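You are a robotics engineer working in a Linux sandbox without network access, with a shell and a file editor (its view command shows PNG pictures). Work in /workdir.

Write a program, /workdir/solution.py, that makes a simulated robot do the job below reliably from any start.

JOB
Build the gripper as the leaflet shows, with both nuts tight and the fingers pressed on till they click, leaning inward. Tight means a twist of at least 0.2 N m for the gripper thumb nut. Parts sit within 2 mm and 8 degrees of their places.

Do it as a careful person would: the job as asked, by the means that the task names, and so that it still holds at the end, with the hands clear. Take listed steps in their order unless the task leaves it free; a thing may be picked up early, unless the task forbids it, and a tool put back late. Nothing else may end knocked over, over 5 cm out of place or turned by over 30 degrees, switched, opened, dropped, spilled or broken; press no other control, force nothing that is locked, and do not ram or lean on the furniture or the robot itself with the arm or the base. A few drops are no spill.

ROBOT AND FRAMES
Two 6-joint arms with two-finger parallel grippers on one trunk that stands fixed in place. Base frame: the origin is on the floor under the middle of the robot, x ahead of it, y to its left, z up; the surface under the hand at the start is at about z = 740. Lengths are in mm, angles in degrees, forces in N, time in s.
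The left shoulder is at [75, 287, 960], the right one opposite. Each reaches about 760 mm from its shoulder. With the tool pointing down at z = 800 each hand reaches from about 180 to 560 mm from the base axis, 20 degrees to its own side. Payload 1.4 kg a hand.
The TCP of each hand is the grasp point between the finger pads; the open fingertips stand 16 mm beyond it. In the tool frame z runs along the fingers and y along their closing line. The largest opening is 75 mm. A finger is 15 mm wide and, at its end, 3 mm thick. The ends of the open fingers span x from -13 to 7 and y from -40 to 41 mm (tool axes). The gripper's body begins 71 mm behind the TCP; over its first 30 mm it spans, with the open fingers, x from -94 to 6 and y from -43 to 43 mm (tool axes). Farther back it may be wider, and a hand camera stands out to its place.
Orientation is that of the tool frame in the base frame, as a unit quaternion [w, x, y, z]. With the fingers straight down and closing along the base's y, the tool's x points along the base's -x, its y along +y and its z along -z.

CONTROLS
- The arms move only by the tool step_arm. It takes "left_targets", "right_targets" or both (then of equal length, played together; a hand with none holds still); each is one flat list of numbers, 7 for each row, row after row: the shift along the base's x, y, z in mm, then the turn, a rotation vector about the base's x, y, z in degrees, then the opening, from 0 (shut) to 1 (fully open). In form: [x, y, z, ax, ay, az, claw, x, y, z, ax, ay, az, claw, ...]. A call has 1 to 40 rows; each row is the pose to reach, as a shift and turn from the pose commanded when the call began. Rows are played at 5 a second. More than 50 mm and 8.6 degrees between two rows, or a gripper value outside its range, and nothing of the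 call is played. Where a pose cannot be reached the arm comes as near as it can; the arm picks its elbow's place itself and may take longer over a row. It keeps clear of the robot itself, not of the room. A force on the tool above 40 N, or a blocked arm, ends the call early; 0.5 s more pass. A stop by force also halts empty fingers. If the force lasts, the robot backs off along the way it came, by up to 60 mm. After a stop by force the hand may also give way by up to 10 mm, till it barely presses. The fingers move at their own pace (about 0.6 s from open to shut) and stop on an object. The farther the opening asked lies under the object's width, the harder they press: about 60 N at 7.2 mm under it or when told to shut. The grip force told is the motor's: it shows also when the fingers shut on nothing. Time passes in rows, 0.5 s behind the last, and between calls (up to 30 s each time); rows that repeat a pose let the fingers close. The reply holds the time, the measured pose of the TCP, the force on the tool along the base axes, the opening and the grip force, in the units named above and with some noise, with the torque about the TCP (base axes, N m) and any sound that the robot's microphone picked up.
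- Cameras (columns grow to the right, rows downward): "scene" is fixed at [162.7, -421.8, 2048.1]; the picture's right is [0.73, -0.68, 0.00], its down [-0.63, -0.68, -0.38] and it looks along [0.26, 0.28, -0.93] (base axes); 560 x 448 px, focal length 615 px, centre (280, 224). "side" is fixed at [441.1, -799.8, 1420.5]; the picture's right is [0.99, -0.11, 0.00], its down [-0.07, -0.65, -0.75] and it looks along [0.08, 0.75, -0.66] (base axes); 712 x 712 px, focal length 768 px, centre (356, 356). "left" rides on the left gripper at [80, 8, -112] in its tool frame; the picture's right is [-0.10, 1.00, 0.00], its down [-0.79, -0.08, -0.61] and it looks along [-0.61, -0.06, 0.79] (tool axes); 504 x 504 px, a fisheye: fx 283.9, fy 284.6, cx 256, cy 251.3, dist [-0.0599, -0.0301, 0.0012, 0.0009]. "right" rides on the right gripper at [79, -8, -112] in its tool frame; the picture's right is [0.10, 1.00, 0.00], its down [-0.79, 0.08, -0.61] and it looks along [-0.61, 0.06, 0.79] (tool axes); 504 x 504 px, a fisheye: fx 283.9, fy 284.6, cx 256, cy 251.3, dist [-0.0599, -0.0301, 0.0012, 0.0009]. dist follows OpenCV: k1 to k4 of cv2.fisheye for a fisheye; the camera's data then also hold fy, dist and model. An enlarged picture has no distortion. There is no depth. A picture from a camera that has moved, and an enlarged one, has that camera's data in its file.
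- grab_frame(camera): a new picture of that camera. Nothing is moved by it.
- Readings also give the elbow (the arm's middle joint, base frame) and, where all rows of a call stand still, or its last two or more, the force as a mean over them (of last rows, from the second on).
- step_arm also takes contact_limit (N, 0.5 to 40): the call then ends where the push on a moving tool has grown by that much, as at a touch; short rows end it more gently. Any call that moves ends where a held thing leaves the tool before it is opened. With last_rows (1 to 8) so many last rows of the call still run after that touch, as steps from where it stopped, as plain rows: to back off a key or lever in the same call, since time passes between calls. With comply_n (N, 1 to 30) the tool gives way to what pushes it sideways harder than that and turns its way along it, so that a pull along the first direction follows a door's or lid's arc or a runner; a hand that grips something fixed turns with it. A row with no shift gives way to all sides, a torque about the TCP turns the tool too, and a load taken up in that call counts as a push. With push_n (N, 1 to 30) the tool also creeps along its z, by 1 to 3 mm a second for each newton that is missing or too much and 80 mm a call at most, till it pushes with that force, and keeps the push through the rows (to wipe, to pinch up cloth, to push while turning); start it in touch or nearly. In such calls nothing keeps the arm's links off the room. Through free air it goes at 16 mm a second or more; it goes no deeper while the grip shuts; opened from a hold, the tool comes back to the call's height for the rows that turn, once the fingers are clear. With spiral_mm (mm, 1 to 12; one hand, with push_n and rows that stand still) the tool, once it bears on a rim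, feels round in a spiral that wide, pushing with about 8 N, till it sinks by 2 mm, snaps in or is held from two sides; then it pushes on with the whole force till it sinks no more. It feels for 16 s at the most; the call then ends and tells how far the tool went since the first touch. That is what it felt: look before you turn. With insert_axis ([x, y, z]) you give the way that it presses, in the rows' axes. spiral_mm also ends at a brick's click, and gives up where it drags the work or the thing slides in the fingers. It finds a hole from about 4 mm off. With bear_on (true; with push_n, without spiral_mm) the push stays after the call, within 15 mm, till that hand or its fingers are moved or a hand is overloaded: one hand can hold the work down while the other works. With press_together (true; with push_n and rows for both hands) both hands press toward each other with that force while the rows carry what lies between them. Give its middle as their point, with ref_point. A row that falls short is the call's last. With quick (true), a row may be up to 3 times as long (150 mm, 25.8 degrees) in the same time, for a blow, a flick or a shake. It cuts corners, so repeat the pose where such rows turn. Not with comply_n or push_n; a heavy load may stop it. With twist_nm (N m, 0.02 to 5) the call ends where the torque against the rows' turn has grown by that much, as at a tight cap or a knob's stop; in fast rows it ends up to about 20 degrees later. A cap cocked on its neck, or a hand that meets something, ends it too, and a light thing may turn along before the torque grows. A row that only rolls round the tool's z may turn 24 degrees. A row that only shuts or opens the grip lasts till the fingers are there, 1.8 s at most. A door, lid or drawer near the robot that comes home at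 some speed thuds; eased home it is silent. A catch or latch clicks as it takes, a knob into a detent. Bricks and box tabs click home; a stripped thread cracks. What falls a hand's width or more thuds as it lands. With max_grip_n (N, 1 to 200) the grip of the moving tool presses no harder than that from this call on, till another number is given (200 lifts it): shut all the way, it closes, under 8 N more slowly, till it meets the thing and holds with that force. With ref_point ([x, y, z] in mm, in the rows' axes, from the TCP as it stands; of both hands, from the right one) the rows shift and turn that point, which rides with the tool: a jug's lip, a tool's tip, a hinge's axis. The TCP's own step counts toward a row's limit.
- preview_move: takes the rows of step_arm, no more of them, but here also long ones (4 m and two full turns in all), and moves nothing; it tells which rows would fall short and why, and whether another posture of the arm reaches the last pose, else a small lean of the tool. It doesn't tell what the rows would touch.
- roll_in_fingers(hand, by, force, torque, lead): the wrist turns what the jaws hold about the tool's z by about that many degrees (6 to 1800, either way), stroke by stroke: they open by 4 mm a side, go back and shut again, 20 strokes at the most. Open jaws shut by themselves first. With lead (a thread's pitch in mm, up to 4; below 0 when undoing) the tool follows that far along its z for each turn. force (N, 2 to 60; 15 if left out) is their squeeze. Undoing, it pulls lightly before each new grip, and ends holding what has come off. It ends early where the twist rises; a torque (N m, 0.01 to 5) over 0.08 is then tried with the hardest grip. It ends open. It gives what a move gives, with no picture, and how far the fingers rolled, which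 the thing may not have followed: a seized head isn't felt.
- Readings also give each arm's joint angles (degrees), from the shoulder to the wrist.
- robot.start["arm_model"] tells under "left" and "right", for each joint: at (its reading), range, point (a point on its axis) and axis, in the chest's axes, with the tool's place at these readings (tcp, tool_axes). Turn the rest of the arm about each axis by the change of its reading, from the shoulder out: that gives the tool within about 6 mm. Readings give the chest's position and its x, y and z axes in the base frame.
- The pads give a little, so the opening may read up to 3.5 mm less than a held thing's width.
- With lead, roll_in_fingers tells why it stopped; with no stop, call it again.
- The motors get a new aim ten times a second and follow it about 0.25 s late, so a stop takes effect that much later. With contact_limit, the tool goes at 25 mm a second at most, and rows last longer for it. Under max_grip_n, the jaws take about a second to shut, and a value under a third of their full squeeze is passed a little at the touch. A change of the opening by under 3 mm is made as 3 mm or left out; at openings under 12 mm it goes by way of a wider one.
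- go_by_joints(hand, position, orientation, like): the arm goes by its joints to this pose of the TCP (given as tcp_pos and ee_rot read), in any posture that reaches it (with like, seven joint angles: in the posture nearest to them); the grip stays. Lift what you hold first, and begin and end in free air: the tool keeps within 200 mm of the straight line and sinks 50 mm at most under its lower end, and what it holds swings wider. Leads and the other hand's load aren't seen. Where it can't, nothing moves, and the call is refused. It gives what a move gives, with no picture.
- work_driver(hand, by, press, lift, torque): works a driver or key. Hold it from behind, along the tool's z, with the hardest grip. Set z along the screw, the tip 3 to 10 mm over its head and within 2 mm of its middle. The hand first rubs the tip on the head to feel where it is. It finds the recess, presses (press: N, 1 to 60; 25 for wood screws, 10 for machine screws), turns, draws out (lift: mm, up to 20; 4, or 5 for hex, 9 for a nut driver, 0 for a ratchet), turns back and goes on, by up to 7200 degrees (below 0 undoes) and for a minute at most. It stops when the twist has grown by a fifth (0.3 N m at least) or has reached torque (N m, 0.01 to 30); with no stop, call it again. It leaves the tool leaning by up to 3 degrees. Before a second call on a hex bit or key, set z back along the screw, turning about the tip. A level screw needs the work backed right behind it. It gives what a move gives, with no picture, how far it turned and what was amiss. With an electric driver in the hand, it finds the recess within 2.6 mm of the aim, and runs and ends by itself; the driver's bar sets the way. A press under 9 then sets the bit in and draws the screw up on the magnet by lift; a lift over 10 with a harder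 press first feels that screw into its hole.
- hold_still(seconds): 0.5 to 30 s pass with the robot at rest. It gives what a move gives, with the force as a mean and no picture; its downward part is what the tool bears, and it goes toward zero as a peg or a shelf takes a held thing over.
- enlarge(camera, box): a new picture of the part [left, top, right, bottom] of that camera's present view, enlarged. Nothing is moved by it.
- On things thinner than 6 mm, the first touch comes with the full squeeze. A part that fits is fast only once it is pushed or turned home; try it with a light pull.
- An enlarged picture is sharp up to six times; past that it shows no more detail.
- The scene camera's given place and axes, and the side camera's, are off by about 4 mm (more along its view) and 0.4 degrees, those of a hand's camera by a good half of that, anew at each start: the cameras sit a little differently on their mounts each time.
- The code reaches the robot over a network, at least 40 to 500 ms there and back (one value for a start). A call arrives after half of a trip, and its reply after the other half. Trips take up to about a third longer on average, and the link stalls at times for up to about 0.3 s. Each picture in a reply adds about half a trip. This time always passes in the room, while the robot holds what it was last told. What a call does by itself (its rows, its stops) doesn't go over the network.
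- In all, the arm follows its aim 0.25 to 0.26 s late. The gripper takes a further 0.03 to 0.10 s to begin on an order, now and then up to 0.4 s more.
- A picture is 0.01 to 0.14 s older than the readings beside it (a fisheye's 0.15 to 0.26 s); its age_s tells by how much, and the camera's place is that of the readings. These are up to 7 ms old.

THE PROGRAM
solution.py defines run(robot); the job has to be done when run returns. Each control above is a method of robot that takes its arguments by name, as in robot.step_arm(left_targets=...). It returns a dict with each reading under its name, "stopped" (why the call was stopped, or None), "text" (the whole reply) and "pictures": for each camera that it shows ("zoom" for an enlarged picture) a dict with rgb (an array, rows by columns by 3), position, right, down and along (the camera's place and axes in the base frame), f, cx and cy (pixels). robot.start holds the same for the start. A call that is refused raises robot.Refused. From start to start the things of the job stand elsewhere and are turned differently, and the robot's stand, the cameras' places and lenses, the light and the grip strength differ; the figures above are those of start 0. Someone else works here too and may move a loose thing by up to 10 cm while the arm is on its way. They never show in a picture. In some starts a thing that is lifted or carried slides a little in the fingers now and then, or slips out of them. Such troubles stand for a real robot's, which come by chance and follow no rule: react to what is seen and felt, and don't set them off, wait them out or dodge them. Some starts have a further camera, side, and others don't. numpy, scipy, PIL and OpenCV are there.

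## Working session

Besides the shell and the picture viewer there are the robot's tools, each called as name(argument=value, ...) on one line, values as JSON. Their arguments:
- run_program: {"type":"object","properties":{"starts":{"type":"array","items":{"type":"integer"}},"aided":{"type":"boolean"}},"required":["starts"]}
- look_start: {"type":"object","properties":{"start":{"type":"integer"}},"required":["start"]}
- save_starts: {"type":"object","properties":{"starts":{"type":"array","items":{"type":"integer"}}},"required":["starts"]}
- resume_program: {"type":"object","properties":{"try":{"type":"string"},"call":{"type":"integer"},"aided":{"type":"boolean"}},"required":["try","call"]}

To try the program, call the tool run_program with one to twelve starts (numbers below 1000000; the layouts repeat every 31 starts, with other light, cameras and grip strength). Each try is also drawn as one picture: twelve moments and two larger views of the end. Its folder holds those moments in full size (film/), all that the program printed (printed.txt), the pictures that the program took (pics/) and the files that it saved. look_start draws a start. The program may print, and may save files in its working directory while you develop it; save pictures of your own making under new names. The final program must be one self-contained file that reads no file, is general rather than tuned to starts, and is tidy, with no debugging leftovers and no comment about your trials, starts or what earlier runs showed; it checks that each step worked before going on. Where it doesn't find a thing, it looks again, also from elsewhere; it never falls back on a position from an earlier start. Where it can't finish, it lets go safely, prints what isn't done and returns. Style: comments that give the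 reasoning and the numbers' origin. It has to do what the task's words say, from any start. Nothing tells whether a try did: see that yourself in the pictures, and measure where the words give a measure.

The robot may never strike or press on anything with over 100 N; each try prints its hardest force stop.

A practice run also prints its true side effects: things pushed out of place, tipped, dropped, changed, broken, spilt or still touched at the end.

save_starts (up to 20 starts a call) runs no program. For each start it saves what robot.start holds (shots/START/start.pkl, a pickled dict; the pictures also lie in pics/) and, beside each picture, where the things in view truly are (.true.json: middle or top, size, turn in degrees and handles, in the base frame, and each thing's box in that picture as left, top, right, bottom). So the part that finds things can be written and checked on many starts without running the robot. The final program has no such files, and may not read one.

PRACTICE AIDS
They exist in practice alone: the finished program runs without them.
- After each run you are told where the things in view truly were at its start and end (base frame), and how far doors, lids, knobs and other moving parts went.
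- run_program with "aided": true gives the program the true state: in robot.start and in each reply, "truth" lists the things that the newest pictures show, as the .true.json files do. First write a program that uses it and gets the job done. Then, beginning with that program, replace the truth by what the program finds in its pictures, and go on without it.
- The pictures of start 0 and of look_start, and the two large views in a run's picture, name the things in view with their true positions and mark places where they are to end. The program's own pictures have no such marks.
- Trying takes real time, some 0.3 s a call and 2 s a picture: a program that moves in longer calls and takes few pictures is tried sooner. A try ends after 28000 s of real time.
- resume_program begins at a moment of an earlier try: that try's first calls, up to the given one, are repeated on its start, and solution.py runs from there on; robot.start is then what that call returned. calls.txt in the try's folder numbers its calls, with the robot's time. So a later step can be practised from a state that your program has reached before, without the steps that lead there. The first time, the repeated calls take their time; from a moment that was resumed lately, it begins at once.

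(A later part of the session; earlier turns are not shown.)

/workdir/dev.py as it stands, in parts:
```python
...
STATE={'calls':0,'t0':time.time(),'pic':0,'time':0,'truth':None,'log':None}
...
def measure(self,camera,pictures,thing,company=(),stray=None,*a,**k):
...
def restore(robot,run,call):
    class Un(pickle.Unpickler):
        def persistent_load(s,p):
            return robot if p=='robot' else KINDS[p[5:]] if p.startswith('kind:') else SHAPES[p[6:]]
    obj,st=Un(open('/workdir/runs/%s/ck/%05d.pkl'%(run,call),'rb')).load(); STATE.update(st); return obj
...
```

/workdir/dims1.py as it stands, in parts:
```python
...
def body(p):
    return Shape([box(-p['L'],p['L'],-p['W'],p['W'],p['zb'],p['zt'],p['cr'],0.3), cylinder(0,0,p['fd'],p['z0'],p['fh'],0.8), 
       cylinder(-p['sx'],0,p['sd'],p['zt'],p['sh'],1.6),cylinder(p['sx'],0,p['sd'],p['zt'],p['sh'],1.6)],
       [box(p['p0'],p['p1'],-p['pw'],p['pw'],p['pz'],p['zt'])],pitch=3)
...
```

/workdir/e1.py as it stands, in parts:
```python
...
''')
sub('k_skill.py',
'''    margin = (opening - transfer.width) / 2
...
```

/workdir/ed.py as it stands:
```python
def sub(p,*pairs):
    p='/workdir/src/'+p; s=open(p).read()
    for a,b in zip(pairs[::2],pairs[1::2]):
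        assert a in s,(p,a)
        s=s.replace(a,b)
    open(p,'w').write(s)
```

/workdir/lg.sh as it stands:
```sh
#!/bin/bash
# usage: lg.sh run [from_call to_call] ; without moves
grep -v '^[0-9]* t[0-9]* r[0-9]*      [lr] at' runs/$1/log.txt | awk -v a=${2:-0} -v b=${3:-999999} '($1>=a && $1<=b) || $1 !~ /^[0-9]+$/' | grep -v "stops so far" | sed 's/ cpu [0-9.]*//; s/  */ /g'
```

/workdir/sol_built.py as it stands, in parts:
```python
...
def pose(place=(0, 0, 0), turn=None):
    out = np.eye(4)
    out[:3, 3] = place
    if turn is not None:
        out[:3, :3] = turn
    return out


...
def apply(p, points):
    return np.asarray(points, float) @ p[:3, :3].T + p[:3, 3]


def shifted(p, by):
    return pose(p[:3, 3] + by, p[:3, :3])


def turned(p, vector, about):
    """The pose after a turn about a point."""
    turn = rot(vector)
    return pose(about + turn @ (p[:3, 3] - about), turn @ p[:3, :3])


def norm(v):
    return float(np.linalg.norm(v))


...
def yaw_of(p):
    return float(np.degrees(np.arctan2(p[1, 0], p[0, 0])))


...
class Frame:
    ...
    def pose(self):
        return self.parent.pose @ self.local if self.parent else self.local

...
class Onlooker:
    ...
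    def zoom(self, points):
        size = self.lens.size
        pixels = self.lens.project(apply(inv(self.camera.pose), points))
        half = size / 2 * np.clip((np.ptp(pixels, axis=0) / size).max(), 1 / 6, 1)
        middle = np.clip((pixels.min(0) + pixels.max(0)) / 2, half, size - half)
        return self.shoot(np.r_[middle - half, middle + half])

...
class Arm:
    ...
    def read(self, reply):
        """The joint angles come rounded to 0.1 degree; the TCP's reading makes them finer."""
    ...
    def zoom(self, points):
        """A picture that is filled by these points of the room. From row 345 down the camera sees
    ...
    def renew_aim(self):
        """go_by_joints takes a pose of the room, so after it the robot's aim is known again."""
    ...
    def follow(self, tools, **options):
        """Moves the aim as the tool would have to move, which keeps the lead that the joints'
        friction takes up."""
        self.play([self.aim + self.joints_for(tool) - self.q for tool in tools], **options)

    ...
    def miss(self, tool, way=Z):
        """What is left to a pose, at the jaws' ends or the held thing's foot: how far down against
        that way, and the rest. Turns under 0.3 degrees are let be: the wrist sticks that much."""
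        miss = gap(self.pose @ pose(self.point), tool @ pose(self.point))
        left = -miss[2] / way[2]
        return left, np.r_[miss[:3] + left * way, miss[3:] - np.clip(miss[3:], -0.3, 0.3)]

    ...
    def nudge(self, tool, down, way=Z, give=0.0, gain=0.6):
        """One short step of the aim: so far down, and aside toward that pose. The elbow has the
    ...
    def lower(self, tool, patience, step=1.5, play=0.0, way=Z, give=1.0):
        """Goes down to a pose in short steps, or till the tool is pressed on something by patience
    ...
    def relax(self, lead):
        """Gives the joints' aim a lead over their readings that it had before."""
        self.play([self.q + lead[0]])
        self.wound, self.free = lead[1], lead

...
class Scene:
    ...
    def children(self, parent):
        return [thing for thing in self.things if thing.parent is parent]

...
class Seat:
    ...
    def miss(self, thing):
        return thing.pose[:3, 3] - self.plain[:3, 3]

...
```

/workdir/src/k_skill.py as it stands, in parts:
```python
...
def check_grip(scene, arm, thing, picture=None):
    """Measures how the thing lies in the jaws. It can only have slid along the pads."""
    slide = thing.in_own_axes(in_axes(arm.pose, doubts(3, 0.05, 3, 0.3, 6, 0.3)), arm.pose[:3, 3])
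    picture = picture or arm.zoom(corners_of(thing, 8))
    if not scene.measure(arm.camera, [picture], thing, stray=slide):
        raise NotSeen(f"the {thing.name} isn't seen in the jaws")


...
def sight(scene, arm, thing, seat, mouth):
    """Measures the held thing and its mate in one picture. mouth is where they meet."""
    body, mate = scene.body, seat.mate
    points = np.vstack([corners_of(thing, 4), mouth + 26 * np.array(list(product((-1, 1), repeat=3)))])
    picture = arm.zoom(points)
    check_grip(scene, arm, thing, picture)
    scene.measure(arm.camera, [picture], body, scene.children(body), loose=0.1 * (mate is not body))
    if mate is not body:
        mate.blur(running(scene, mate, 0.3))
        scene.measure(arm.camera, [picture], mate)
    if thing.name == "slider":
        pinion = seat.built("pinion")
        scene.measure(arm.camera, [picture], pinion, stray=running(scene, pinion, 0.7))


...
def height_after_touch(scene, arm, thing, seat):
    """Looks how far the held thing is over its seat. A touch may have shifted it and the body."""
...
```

View /workdir/pics/m.png

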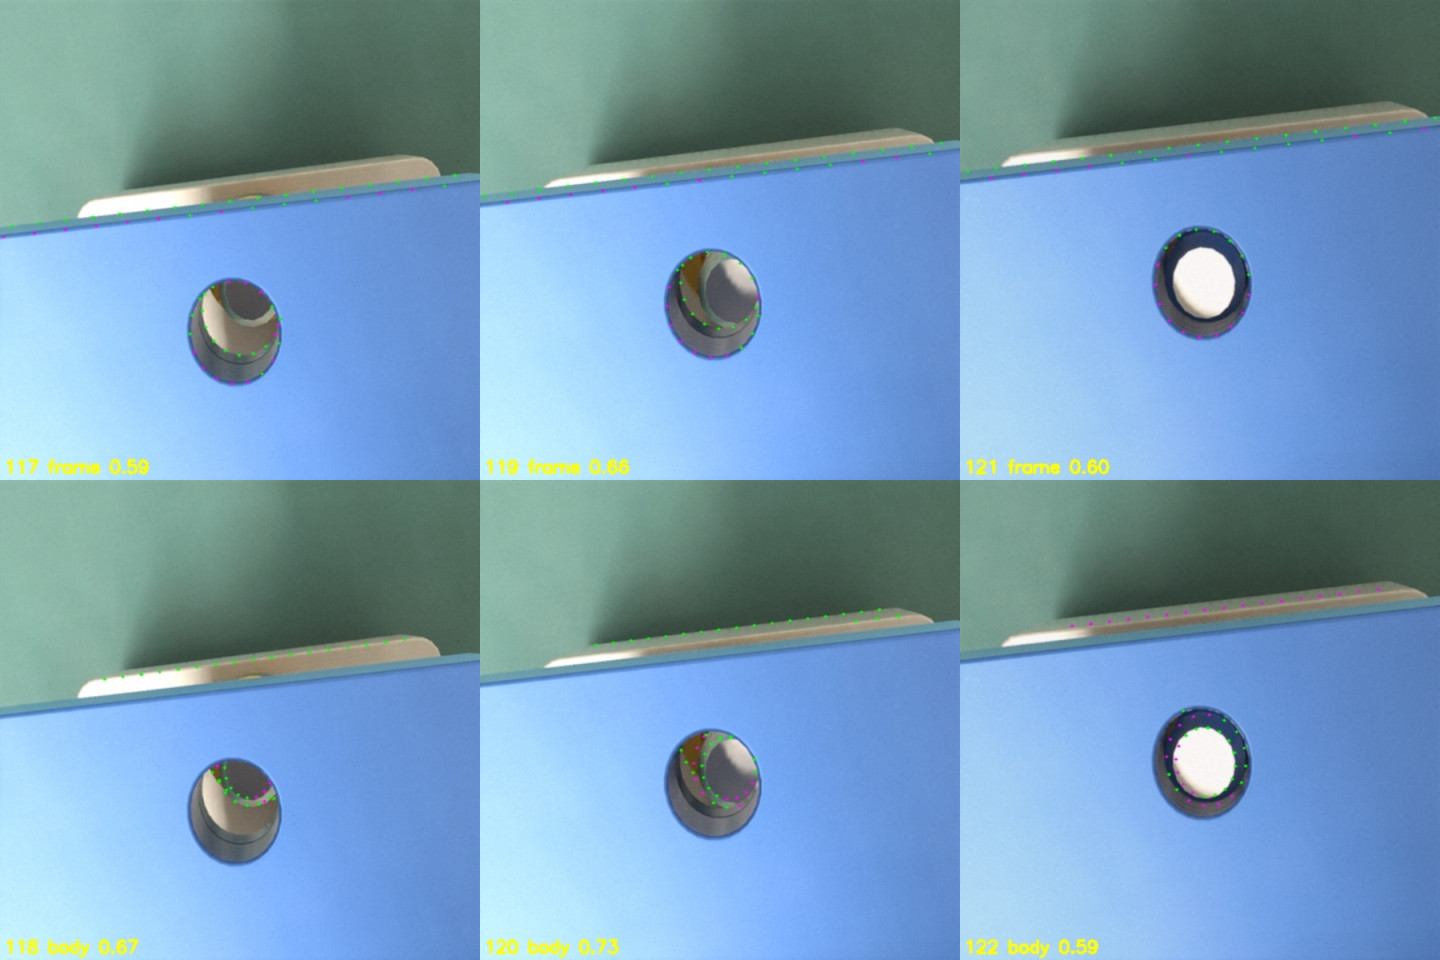

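```bash
cd /workdir && python - <<'P'
from ed import sub
sub('k_skill.py','''    check_grip(scene, arm, thing, picture)
    scene.measure(arm.camera, [picture], body,''','''    check_grip(scene, arm, thing, picture)
    if thing.name == "frame":
        # It hides all of the body but its near end and the stud's top, which shows through the hole.
        ends = [apply(body.pose, [[side * STUD_X, 0, 88], [side * 76, 0, 8]]) for side in (1, -1)]
        picture = arm.zoom(min(ends, key=lambda end: norm(end - arm.camera.pose[:3, 3])))
        scene.measure(arm.camera, [picture], thing)
    scene.measure(arm.camera, [picture], body,''')
P
cat > solution.py <<'P'
import sys; sys.path.insert(0,'/workdir')
from dev import *
def rosette(arm, reach, twist, strokes=8, rows=5):
    tool=arm.pose
    path=[]; last=np.zeros(3)
    for k in range(strokes):
        a=np.radians(37*(k//2)+20*(k%2)); end=np.array([np.cos(a),np.sin(a),0])*reach*(-1)**k*(k<strokes-1)
        for r in range(1,rows+1):
            t=k+r/rows
            path.append(shifted(turned(tool,Z*twist*np.sin(t*2*np.pi*3/strokes),tool[:3,3]),tool[:3,:3]@(last+(end-last)*r/rows)*[1,1,0]))
        last=end
    arm.follow(path)
@guarded
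def run(robot):
    scene=restore(robot,'033_start1008',518); STATE['cap']=518+420
    seat=scene.seats['frame',1]; arm=seat.arm; thing=scene.children(arm)[0]
    rng=np.random.default_rng(1)
    free=arm.lead
    def tool(h,off=np.zeros(3)): return shifted(seat.pose@inv(thing.local),Z*h+off)
    methods=['ros12','ros18','ros8','ros12','spiral','ros18','ros12','ros8','ros18','spiral']
    while methods:
        a=rng.uniform(0,6.3); off=0.9*np.array([np.cos(a),np.sin(a),0])
        caught=arm.lower(tool(19,off),8,give=0)
        height_after_touch(scene,arm,thing,seat)
        h=seat.miss(thing); c=STATE['calls']
        if caught:
            m=methods.pop(0)
            if m=='spiral':
                r=robot.step_arm(**{arm.hand+'_targets':[0,0,0,0,0,0,0]*3},push_n=6,spiral_mm=8,insert_axis=[0,0,-1])
                arm.read(r); arm.aim=arm.q+free[0]; arm.renew_aim(); arm.pressed=0
            else:
                rosette(arm,float(m[3:]),1.5)
            k=seat.miss(thing); height_after_touch(scene,arm,thing,seat)
            print(c,m,'from',h,'to',k,seat.miss(thing),'force',arm.force,'body',scene.body.pose[:2,3],yaw_of(scene.body.pose))
        else: print(c,'direct',h)
        arm.relax(free)
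        for _ in range(8):
            left=seat.miss(thing)[2]
            if left<25: arm.nudge(tool(27),max(left-27,-6),give=0)
P
```

```text
(no output)
```

resume_program(try="033_start1008", call=518)

```text
start 1008: the program ran to its end; ended at 811 s after 386 calls; force stops 0; side effects: gr guide is still touched; picture: runs/034_start1008/film.png
truly, at the start (base frame, mm): gripper body middle [515.0, -40.0, 784.0], turned 59.0 degrees; servo motor middle [545.0, 130.0, 770.0], turned -90.0 degrees; guide frame middle [618.0, 195.0, 752.0], turned -90.0 degrees; brass pinion middle [546.0, 226.0, 749.0], turned -121.0 degrees; slotted cover middle [622.0, -295.0, 755.0], turned -90.0 degrees; brass spacer middle [545.0, 275.0, 750.0], turned -90.0 degrees; toothed slider middle [479.0, 216.0, 759.0], turned -90.0 degrees; rubber fingertip middle [528.0, -276.0, 757.0], turned 42.0 degrees; brass spacer middle [477.0, 275.0, 750.0], turned -90.0 degrees; toothed slider middle [459.0, 112.0, 759.0], turned 5.0 degrees; rubber fingertip middle [547.0, -320.0, 757.0], turned -89.0 degrees; gripper thumb nut middle [545.0, -370.0, 751.0], turned -90.0 degrees; gripper finger middle [545.0, -227.0, 772.0], turned -90.0 degrees; gripper thumb nut middle [499.0, -392.0, 751.0], turned -19.0 degrees; gripper finger middle [508.0, -216.0, 754.0], turned 13.0 degrees; gripper drive tray middle [550.0, 195.0, 746.0], turned -90.0 degrees
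truly, at the end (base frame, mm): gripper body middle [322.0, -3.0, 784.0], turned 92.0 degrees; servo motor middle [323.0, -13.0, 782.0], turned 92.0 degrees; guide frame middle [322.0, -2.0, 827.0], turned -88.0 degrees; brass pinion middle [546.0, 226.0, 749.0], turned -121.0 degrees; slotted cover middle [622.0, -295.0, 755.0], turned -90.0 degrees; brass spacer middle [325.0, -69.0, 786.0], turned -113.0 degrees; toothed slider middle [479.0, 216.0, 759.0], turned -90.0 degrees; rubber fingertip middle [528.0, -276.0, 757.0], turned 42.0 degrees; brass spacer middle [320.0, 63.0, 786.0], turned -134.0 degrees; toothed slider middle [459.0, 112.0, 759.0], turned 5.0 degrees; rubber fingertip middle [547.0, -320.0, 757.0], turned -89.0 degrees; gripper thumb nut middle [545.0, -370.0, 751.0], turned -90.0 degrees; gripper finger middle [545.0, -227.0, 772.0], turned -90.0 degrees; gripper thumb nut middle [499.0, -392.0, 751.0], turned -19.0 degrees; gripper finger middle [508.0, -216.0, 754.0], turned 13.0 degrees; gripper drive tray middle [550.0, 195.0, 746.0], turned -90.0 degrees
527 direct [-0.1   0.09 11.49]
548 ros12 from [ 0.22 -0.06 23.81] to [0.53 1.28 5.53] [0.   0.13 3.28] force [  6.7 -10.   -4.4] body [310.48  -5.23] 89.34475881059129
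572 direct [-0.25  0.57 16.93]
588 direct [-0.25  0.38 17.5 ]
606 direct [-0.33  0.6  17.98]
623 ros18 from [-0.31  0.76 21.75] to [-0.88  0.92  8.18] [-0.95  0.77  7.08] force [ 5.1 -4.2 -3.8] body [309.62  -4.31] 90.36365169413756
643 direct [ 0.1  -0.46 18.98]
664 ros8 from [-0.19  0.66 21.82] to [-0.24  1.61  4.13] [-0.64  0.97  2.54] force [-0.1  0.3 -3. ] body [309.74  -4.03] 90.54189164846413
688 ros12 from [-0.15  0.48 22.72] to [-1.09  0.68  5.24] [-0.88  0.62  4.06] force [ 2.8 -3.6 -3.5] body [309.49  -4.5 ] 90.81571458287108
712 spiral from [ 0.15  0.29 22.31] to [-1.43  0.87  0.27] [-1.15  0.23 -0.06] force [ 0.3  0.1 -0.3] body [309.63  -4.7 ] 90.75298278737188
740 ros18 from [-0.05 -0.39 22.22] to [-0.11  0.99  3.39] [-0.37  0.74  2.44] force [ 5.5 -6.1 -3.5] body [309.59  -4.42] 90.78892725588227
765 ros12 from [ 0.09  0.31 22.49] to [-0.85 -0.7   8.64] [-0.87  0.55  7.6 ] force [ 3.7 -3.7 -2.5] body [309.06  -5.03] 90.72099625268963
790 ros8 from [-0.36  0.47 21.84] to [-0.61 -0.35 10.67] [-0.14  0.56  9.83] force [ 1.9 -2.3 -1.8] body [308.3   -4.81] 90.14635315813493
813 ros18 from [-0.31  0.28 22.12] to [-0.42  0.34  1.95] [-0.59  0.41  0.61] force [ 6.5 -7.4 -3.7] body [308.1   -4.86] 91.10598994622417
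839 direct [ 0.01  0.3  16.69]
856 direct [-0.4   0.17 18.21]
874 direct [-0.12  0.24 17.05]
893 spiral from [-0.31  0.43 22.51] to [0.64 0.68 0.26] [-0.13  0.49 -0.82] force [ 0.4 -0.2  0. ] body [308.41  -4.15] 91.10478138031817
calls 904 real 408 cpu 10
```

```bash
cd /workdir && grep TEXT runs/034_start1008/log.txt | cut -c1-330 | head; grep -A3 -B1 -E "^71[123] " runs/034_start1008/calls.txt | head -8; ./lg.sh 031_start1005 1625 1760 | cut -c1-170
```

```text
713 t643 r220   TEXT the left tool went since the first touch: [0.4, -0.4, -22.4]
894 t805 r400   TEXT the left tool went since the first touch: [0.2, -0.2, -22.8]
710 633.4 s step_arm
711 633.5 s enlarge
712 633.6 s enlarge
713 643.2 s step_arm
714 644.0 s go_by_joints
715 644.0 s enlarge
716 644.2 s enlarge
1628 t1904 r2320 m386 tip +0 held q 0.68 n 115 d [-0.16 0.25 0.18 -0.62 2.72 0.03] sd [0.33 0.17 0.40] sw 0.3%
1628 t1904 r2320 CHECKPOINT 1628 held tip
1630 t1911 r2329 m387 body +13 q 0.64 n 250 d [-0.19 -0.24 -0.18 -0.08 -0.04 0.06] sd [0.17 0.17 0.22] sw -0.1%
1630 t1911 r2329 m388 slider +0 q 0.00 n 0 NONE d [0.00 0.00 0.00 0.00 0.00 0.00] sd [0.20 0.22 0.36] sw 0.1%
1630 t1911 r2329 m389 slider +0 q 0.00 n 0 NONE d [0.00 0.00 0.00 0.00 0.00 0.00] sd [0.21 0.29 0.38] sw -0.5%
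1630 t1911 r2329 m390 finger +0 q 0.57 n 251 d [-0.19 0.12 -0.01 0.11 0.03 -0.17] sd [0.19 0.25 0.40] sw 0.0%
1630 t1911 r2329 m391 finger +0 q 0.64 n 168 d [-0.08 -0.01 -0.11 0.02 0.01 0.07] sd [0.14 0.15 0.28] sw 0.4%
1630 t1911 r2329 m392 tip +0 q 0.89 n 49 d [0.10 0.09 0.05 0.03 0.06 0.01] sd [0.21 0.21 0.43] sw 0.4%
1631 t1911 r2331 m393 tip +0 held q 0.70 n 115 d [-0.05 -0.00 0.02 -0.41 0.13 0.03] sd [0.08 0.27 0.28] sw 0.5%
1637 t1918 r2338 m394 tip +0 held q 0.64 n 116 d [-0.03 0.00 0.01 -0.16 0.07 0.07] sd [0.07 0.23 0.22] sw 0.6%
1637 t1918 r2338 m395 body +13 q 0.67 n 144 d [0.76 -0.59 -0.23 -0.04 -0.02 -0.13] sd [0.20 0.22 0.22] sw -0.1%
1637 t1918 r2338 m396 finger +0 q 0.74 n 101 d [0.34 -0.17 -0.06 0.02 -0.02 0.05] sd [0.11 0.24 0.29] sw 0.0%
1643 t1923 r2344 m397 tip +0 held q 0.64 n 116 d [-0.02 -0.00 0.00 -0.10 0.05 0.02] sd [0.06 0.20 0.19] sw 0.6%
1643 t1923 r2344 m398 body +13 q 0.70 n 110 d [-0.19 0.25 0.05 0.02 0.02 0.02] sd [0.17 0.20 0.20] sw -0.1%
1643 t1923 r2344 m399 finger +0 q 0.71 n 71 d [-0.05 0.29 0.07 0.03 -0.00 0.03] sd [0.10 0.22 0.24] sw 0.0%
1657 t1936 r2367 m400 tip +0 held q 0.64 n 116 d [-0.00 0.02 -0.04 -0.37 0.09 0.04] sd [0.08 0.31 0.31] sw 0.7%
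1657 t1936 r2367 m401 body +13 q 0.65 n 115 d [0.39 -0.54 -0.49 -0.07 0.08 -0.24] sd [0.20 0.23 0.20] sw -0.1%
1657 t1936 r2367 m402 finger +0 q 0.71 n 66 d [0.38 -0.34 -0.15 0.02 0.06 0.07] sd [0.11 0.22 0.23] sw -0.0%
1657 t1936 r2367 touched tip [0.98 -0.37 20.28 -0.38 0.02 0.29]
1672 t1950 r2397 m403 tip +0 held q 0.64 n 116 d [-0.06 -0.01 0.11 -0.02 0.21 0.09] sd [0.09 0.33 0.32] sw 0.7%
1672 t1950 r2397 m404 body +13 q 0.65 n 116 d [-1.20 0.79 -0.11 0.05 0.06 0.13] sd [0.20 0.23 0.21] sw -0.1%
1672 t1950 r2397 m405 finger +0 q 0.71 n 66 d [-0.03 0.46 -0.04 0.02 0.02 0.07] sd [0.11 0.21 0.22] sw 0.0%
1672 t1950 r2397 touched tip [1.29 -0.41 20.22 -0.40 0.26 0.17]
1691 t1967 r2425 m406 tip +0 held q 0.64 n 116 d [-0.01 0.00 -0.06 0.10 0.01 0.06] sd [0.09 0.33 0.32] sw 0.7%
1691 t1967 r2425 m407 body +13 q 0.59 n 108 d [0.75 -0.11 0.13 0.18 -0.01 -0.24] sd [0.21 0.24 0.21] sw -0.1%
1691 t1967 r2425 m408 finger +0 q 0.71 n 64 d [0.83 -0.19 -0.13 0.01 0.15 -0.04] sd [0.11 0.21 0.22] sw 0.0%
1691 t1967 r2425 touched tip [-0.14 -0.06 18.77 -0.51 0.21 0.43]
1711 t1986 r2469 m409 tip +0 held q 0.64 n 116 d [0.01 0.06 -0.01 -0.19 0.04 0.01] sd [0.09 0.33 0.32] sw 0.7%
1711 t1986 r2469 m410 body +13 q 0.72 n 110 d [-1.15 -0.17 -0.38 -0.14 -0.04 0.43] sd [0.21 0.23 0.21] sw -0.1%
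1711 t1986 r2469 m411 finger +0 q 0.75 n 69 d [-0.46 -0.14 0.10 0.02 -0.08 -0.01] sd [0.11 0.21 0.21] sw -0.0%
1711 t1986 r2469 touched tip [0.91 1.54 20.51 -0.21 0.20 -0.74]
1729 t2002 r2498 m412 tip +0 held q 0.63 n 116 d [-0.02 -0.03 0.03 0.12 -0.01 0.13] sd [0.09 0.33 0.32] sw 0.6%
1729 t2002 r2498 m413 body +13 q 0.67 n 109 d [-0.13 1.04 0.15 0.24 -0.05 -0.09] sd [0.21 0.24 0.21] sw -0.1%
1729 t2002 r2498 m414 finger +0 q 0.73 n 66 d [0.01 0.12 -0.06 -0.01 -0.01 0.03] sd [0.11 0.21 0.21] sw 0.0%
1729 t2002 r2498 touched tip [-0.26 0.62 19.42 -0.59 0.38 0.54]
1746 t2018 r2529 m415 tip +0 held q 0.64 n 116 d [0.01 0.03 -0.04 -0.02 -0.07 0.00] sd [0.09 0.33 0.33] sw 0.6%
1746 t2018 r2529 m416 body +13 q 0.64 n 110 d [-0.53 -0.31 -0.54 -0.20 0.12 -0.04] sd [0.21 0.24 0.21] sw -0.1%
1746 t2018 r2529 m417 finger +0 q 0.62 n 83 d [0.32 1.77 0.09 0.08 -0.02 0.07] sd [0.11 0.20 0.21] sw 0.0%
1746 t2018 r2529 touched tip [-0.77 0.18 19.66 -0.53 0.23 -0.46]
1760 t2031 r2556 m418 tip +0 held q 0.64 n 116 d [0.05 0.07 -0.10 -0.06 -0.08 -0.13] sd [0.09 0.33 0.32] sw 0.6%
1760 t2031 r2556 m419 body +13 q 0.62 n 122 d [0.10 -0.01 -0.19 0.08 -0.02 -0.00] sd [0.20 0.23 0.21] sw -0.1%
1760 t2031 r2556 m420 finger +0 q 0.72 n 74 d [-0.04 -0.45 -0.11 0.01 -0.01 0.06] sd [0.11 0.20 0.20] sw 0.0%
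1760 t2031 r2556 touched tip [0.52 2.14 20.51 -0.38 -0.11 0.29]
```

```bash
cd /workdir && for r in 031_start1004 031_start1005 031_start1007 031_start1008; do echo == $r; grep -E " (stroke (True|False)|more|NUT END|NUT \[)" runs/$r/log.txt | awk '{ if($4=="more") printf "%s(%s) ", $6, int($5); else if ($4=="stroke") printf "\nS:%s %s T%s | ", $5, int($6), $7; else if ($5=="END") print "\nEND", $0; else printf "z%s yaw%s ", $7, $11}' | cut -c1-330; echo; done
```

```text
== 031_start1004
z-0.82] yaw93.85 
S:False 431 T0.08 | z-1.46] yaw93.87 
S:False 655 T0.10 | z-2.29] yaw93.59 
S:False 879 T0.07 | z-3.04] yaw93.73 
S:False 1103 T0.06 | z-3.79] yaw93.69 
S:False 1327 T0.06 | z-4.56] yaw93.87 
S:False 1550 T0.14 | z-5.26] yaw93.78 
S:False 1774 T0.11 | z-6.02] yaw93.73 
S:False 1998 T0.07 | z-6.86] yaw93.73 
S:True 2205 T-0.06 | 

== 031_start1005
z-1.05] yaw-89.29 
S:False 441 T0.10 | z-1.68] yaw-90.08 
S:False 669 T0.08 | z-2.25] yaw-90.03 
S:False 898 T0.09 | z-2.89] yaw-91.27 
S:False 1126 T0.10 | z-3.83] yaw-91.53 
S:False 1355 T0.11 | z-4.51] yaw-91.53 
S:False 1583 T0.13 | z-5.21] yaw-91.69 
S:False 1812 T0.08 | z-5.95] yaw-91.78 
S:False 2040 T0.10 | z-6.81] yaw-91.88 
S:True 2190 T-0.05 | z-7.21] yaw-93.20 0.30(2191) 0.46(2193) 0.42(2196) 0.45(2199) 
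END 976 t1147 r1259 NUT END [-0.13 -0.25 -6.88] 2199.18 body [325.92 8.21] -93.43
z-0.10] yaw-93.61 
S:False 131 T0.08 | z-0.37] yaw-93.69 
S:False 205 T0.11 | z-0.59] yaw-93.71 
S:False 278 T0.10 | z-0.84] yaw-93.77 
S:False 351 T0.08 | z-0.94] yaw-93.77 
S:False 425 T0.10 | z-1.08] yaw-93.82 
S:False 498 T0.12 | z-1.34] yaw-93.75 
S:False 571 T0.06 | z-1.60] yaw-93.59 
S:False 644 T0.07 | z-1.96] yaw-93.75 
S:False 717 T0.10 | z-2.05] yaw-93.88 
S:False 791 T0.12 | z-2.50] yaw-93.78 
S:False 863 T0.06 | z-2.70] yaw-93.64 
S:False 937 T0.05 | z-3.02] yaw-93.76 
S:False 1010 T0.12 | z-3.15] yaw-93.70 
S:False 1083 T0.08 | z-3.56] yaw-93.57 
S:False 1156 T0.10 | z-3.83] yaw-93.59 
S:False 1230 T0.12 | z-4.06] yaw-93.40 
S:False 1303 T0.08 | z-4.38] yaw-93.48 
S:False 1375 T0.07 | z-4.59] yaw-93.35 
S:False 1449 T0.08 | z-4.57] yaw-93.38 
S:False 1522 T0.07 | z-4.88] yaw-93.30 
S:False 1595 T0.08 | z-5.24] yaw-93.43 
S:False 1668 T0.08 | z-5.57] yaw-93.44 
S:False 1741 T0.09 | z-5.80] yaw-93.46 
S:False 1814 T0.06 | z-5.99] yaw-93.31 
S:False 1887 T0.10 | z-6.23] yaw-93.36 
S:False 1960 T0.08 | z-6.55] yaw-93.36 
S:False 2033 T0.14 | z-6.96] yaw-93.32 
S:False 2106 T0.10 | z-7.23] yaw-93.46 
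S:True 2175 T-0.05 | z-7.44] yaw-93.62 0.28(2176) 0.37(2179) 0.30(2182) 0.22(2186) 0.32(2188) 0.21(2191) 0.39(2193) 0.42(2197) 0.40(2200) 0.40(2203) 0.43(2205) 0.51(2207) 
END 1321 t1575 r1840 NUT END [-0.18 -0.33 -7.67] 2207.55 body [323.96 9.55] -98.49

== 031_start1007
z-0.55] yaw92.78 
S:False 436 T0.10 | z-1.03] yaw92.46 
S:False 665 T0.11 | z-1.75] yaw92.58 
S:False 893 T0.10 | z-2.64] yaw92.43 
S:False 1122 T0.13 | z-3.43] yaw92.52 
S:False 1351 T0.13 | z-4.17] yaw92.56 
S:False 1580 T0.07 | z-5.02] yaw92.53 
S:False 1809 T0.08 | z-5.76] yaw92.47 
S:False 2037 T0.09 | z-6.74] yaw92.49 
S:True 2198 T-0.02 | z-7.37] yaw92.16 0.23(2200) 0.11(2203) 0.14(2205) 0.28(2208) 0.36(2210) 0.41(2213) 0.44(2215) 0.49(2218) 
END 1429 t1714 r1887 NUT END [0.00 0.15 -7.44] 2218.68 body [313.33 -3.24] 91.79
z-0.38] yaw91.51 
S:False 441 T0.09 | z-0.94] yaw91.37 
S:False 669 T0.10 | z-1.63] yaw91.20 
S:False 898 T0.12 | z-2.38] yaw90.96 
S:False 1126 T0.09 | z-3.03] yaw90.99 
S:False 1355 T0.06 | z-3.82] yaw90.68 
S:False 1583 T0.14 | z-4.73] yaw90.56 
S:False 1812 T0.09 | z-5.52] yaw90.43 
S:False 2041 T0.12 | z-6.28] yaw90.19 
S:True 2200 T-0.02 | z-6.97] yaw89.55 0.19(2201) 0.13(2205) 0.19(2207) 0.31(2210) 0.34(2212) 0.50(2215) 0.48(2218) 
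END 1589 t1981 r2301 NUT END [-0.02 0.04 -6.36] 2218.08 body [314.42 -4.03] 89.32

== 031_start1008
z0.43] yaw93.09 
S:False 431 T0.04 | z-0.04] yaw92.70 
S:False 655 T0.06 | z-0.83] yaw92.47 
S:False 878 T0.04 | z-1.65] yaw92.55 
S:False 1102 T0.10 | z-2.26] yaw92.71 
S:False 1326 T0.10 | z-3.19] yaw92.46 
S:False 1550 T0.05 | z-4.16] yaw92.52 
S:False 1773 T0.08 | z-4.84] yaw92.57 
S:False 1997 T0.08 | z-5.54] yaw92.21 
S:True 2188 T-0.02 | z-6.09] yaw84.66 0.18(2190) 0.17(2193) 0.12(2196) 0.32(2198) 0.21(2202) 0.34(2204) 0.44(2206) 0.47(2210) 0.36(2213) 0.33(2217) 0.42(2218) 0.34(2223) 0.27(2226) 0.34(2228) 0.31(2231) 0.29(2235) 
END 1500 t1365 r1726 NUT END [0.04 0.11 -6.13] 2235.03 body [295.00 -12.29] 86.44
z-1.00] yaw57.36 
S:False 321 T0.09 | z-1.50] yaw56.82 
S:False 490 T0.12 | z-1.89] yaw57.32 
S:False 658 T0.12 | z-2.35] yaw56.92 
S:False 826 T0.08 | z-2.88] yaw57.43 
S:False 994 T0.07 | z-3.39] yaw55.59 
S:False 1163 T0.09 | z-3.93] yaw55.12 
S:False 1331 T0.12 | z-4.49] yaw55.50 
S:False 1500 T0.12 | z-5.03] yaw55.52 
S:False 1667 T0.07 | z-5.62] yaw55.18 
S:False 1836 T0.07 | z-6.03] yaw54.74 
S:False 2005 T0.10 | z-6.71] yaw54.76 
S:False 2172 T0.18 | z-7.33] yaw54.72 
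S:True 2188 T-0.11 | z-7.57] yaw54.24 0.29(2189) 0.38(2192) 0.34(2194) 0.37(2197) 0.29(2200) 0.24(2204) 0.18(2207) 0.29(2210) 0.35(2212) 0.55(2214) 0.61(2217) 
END 1786 t1698 r2197 NUT END [-0.52 -0.12 -8.33] 2217.48 body [280.19 -6.76] 53.70
```

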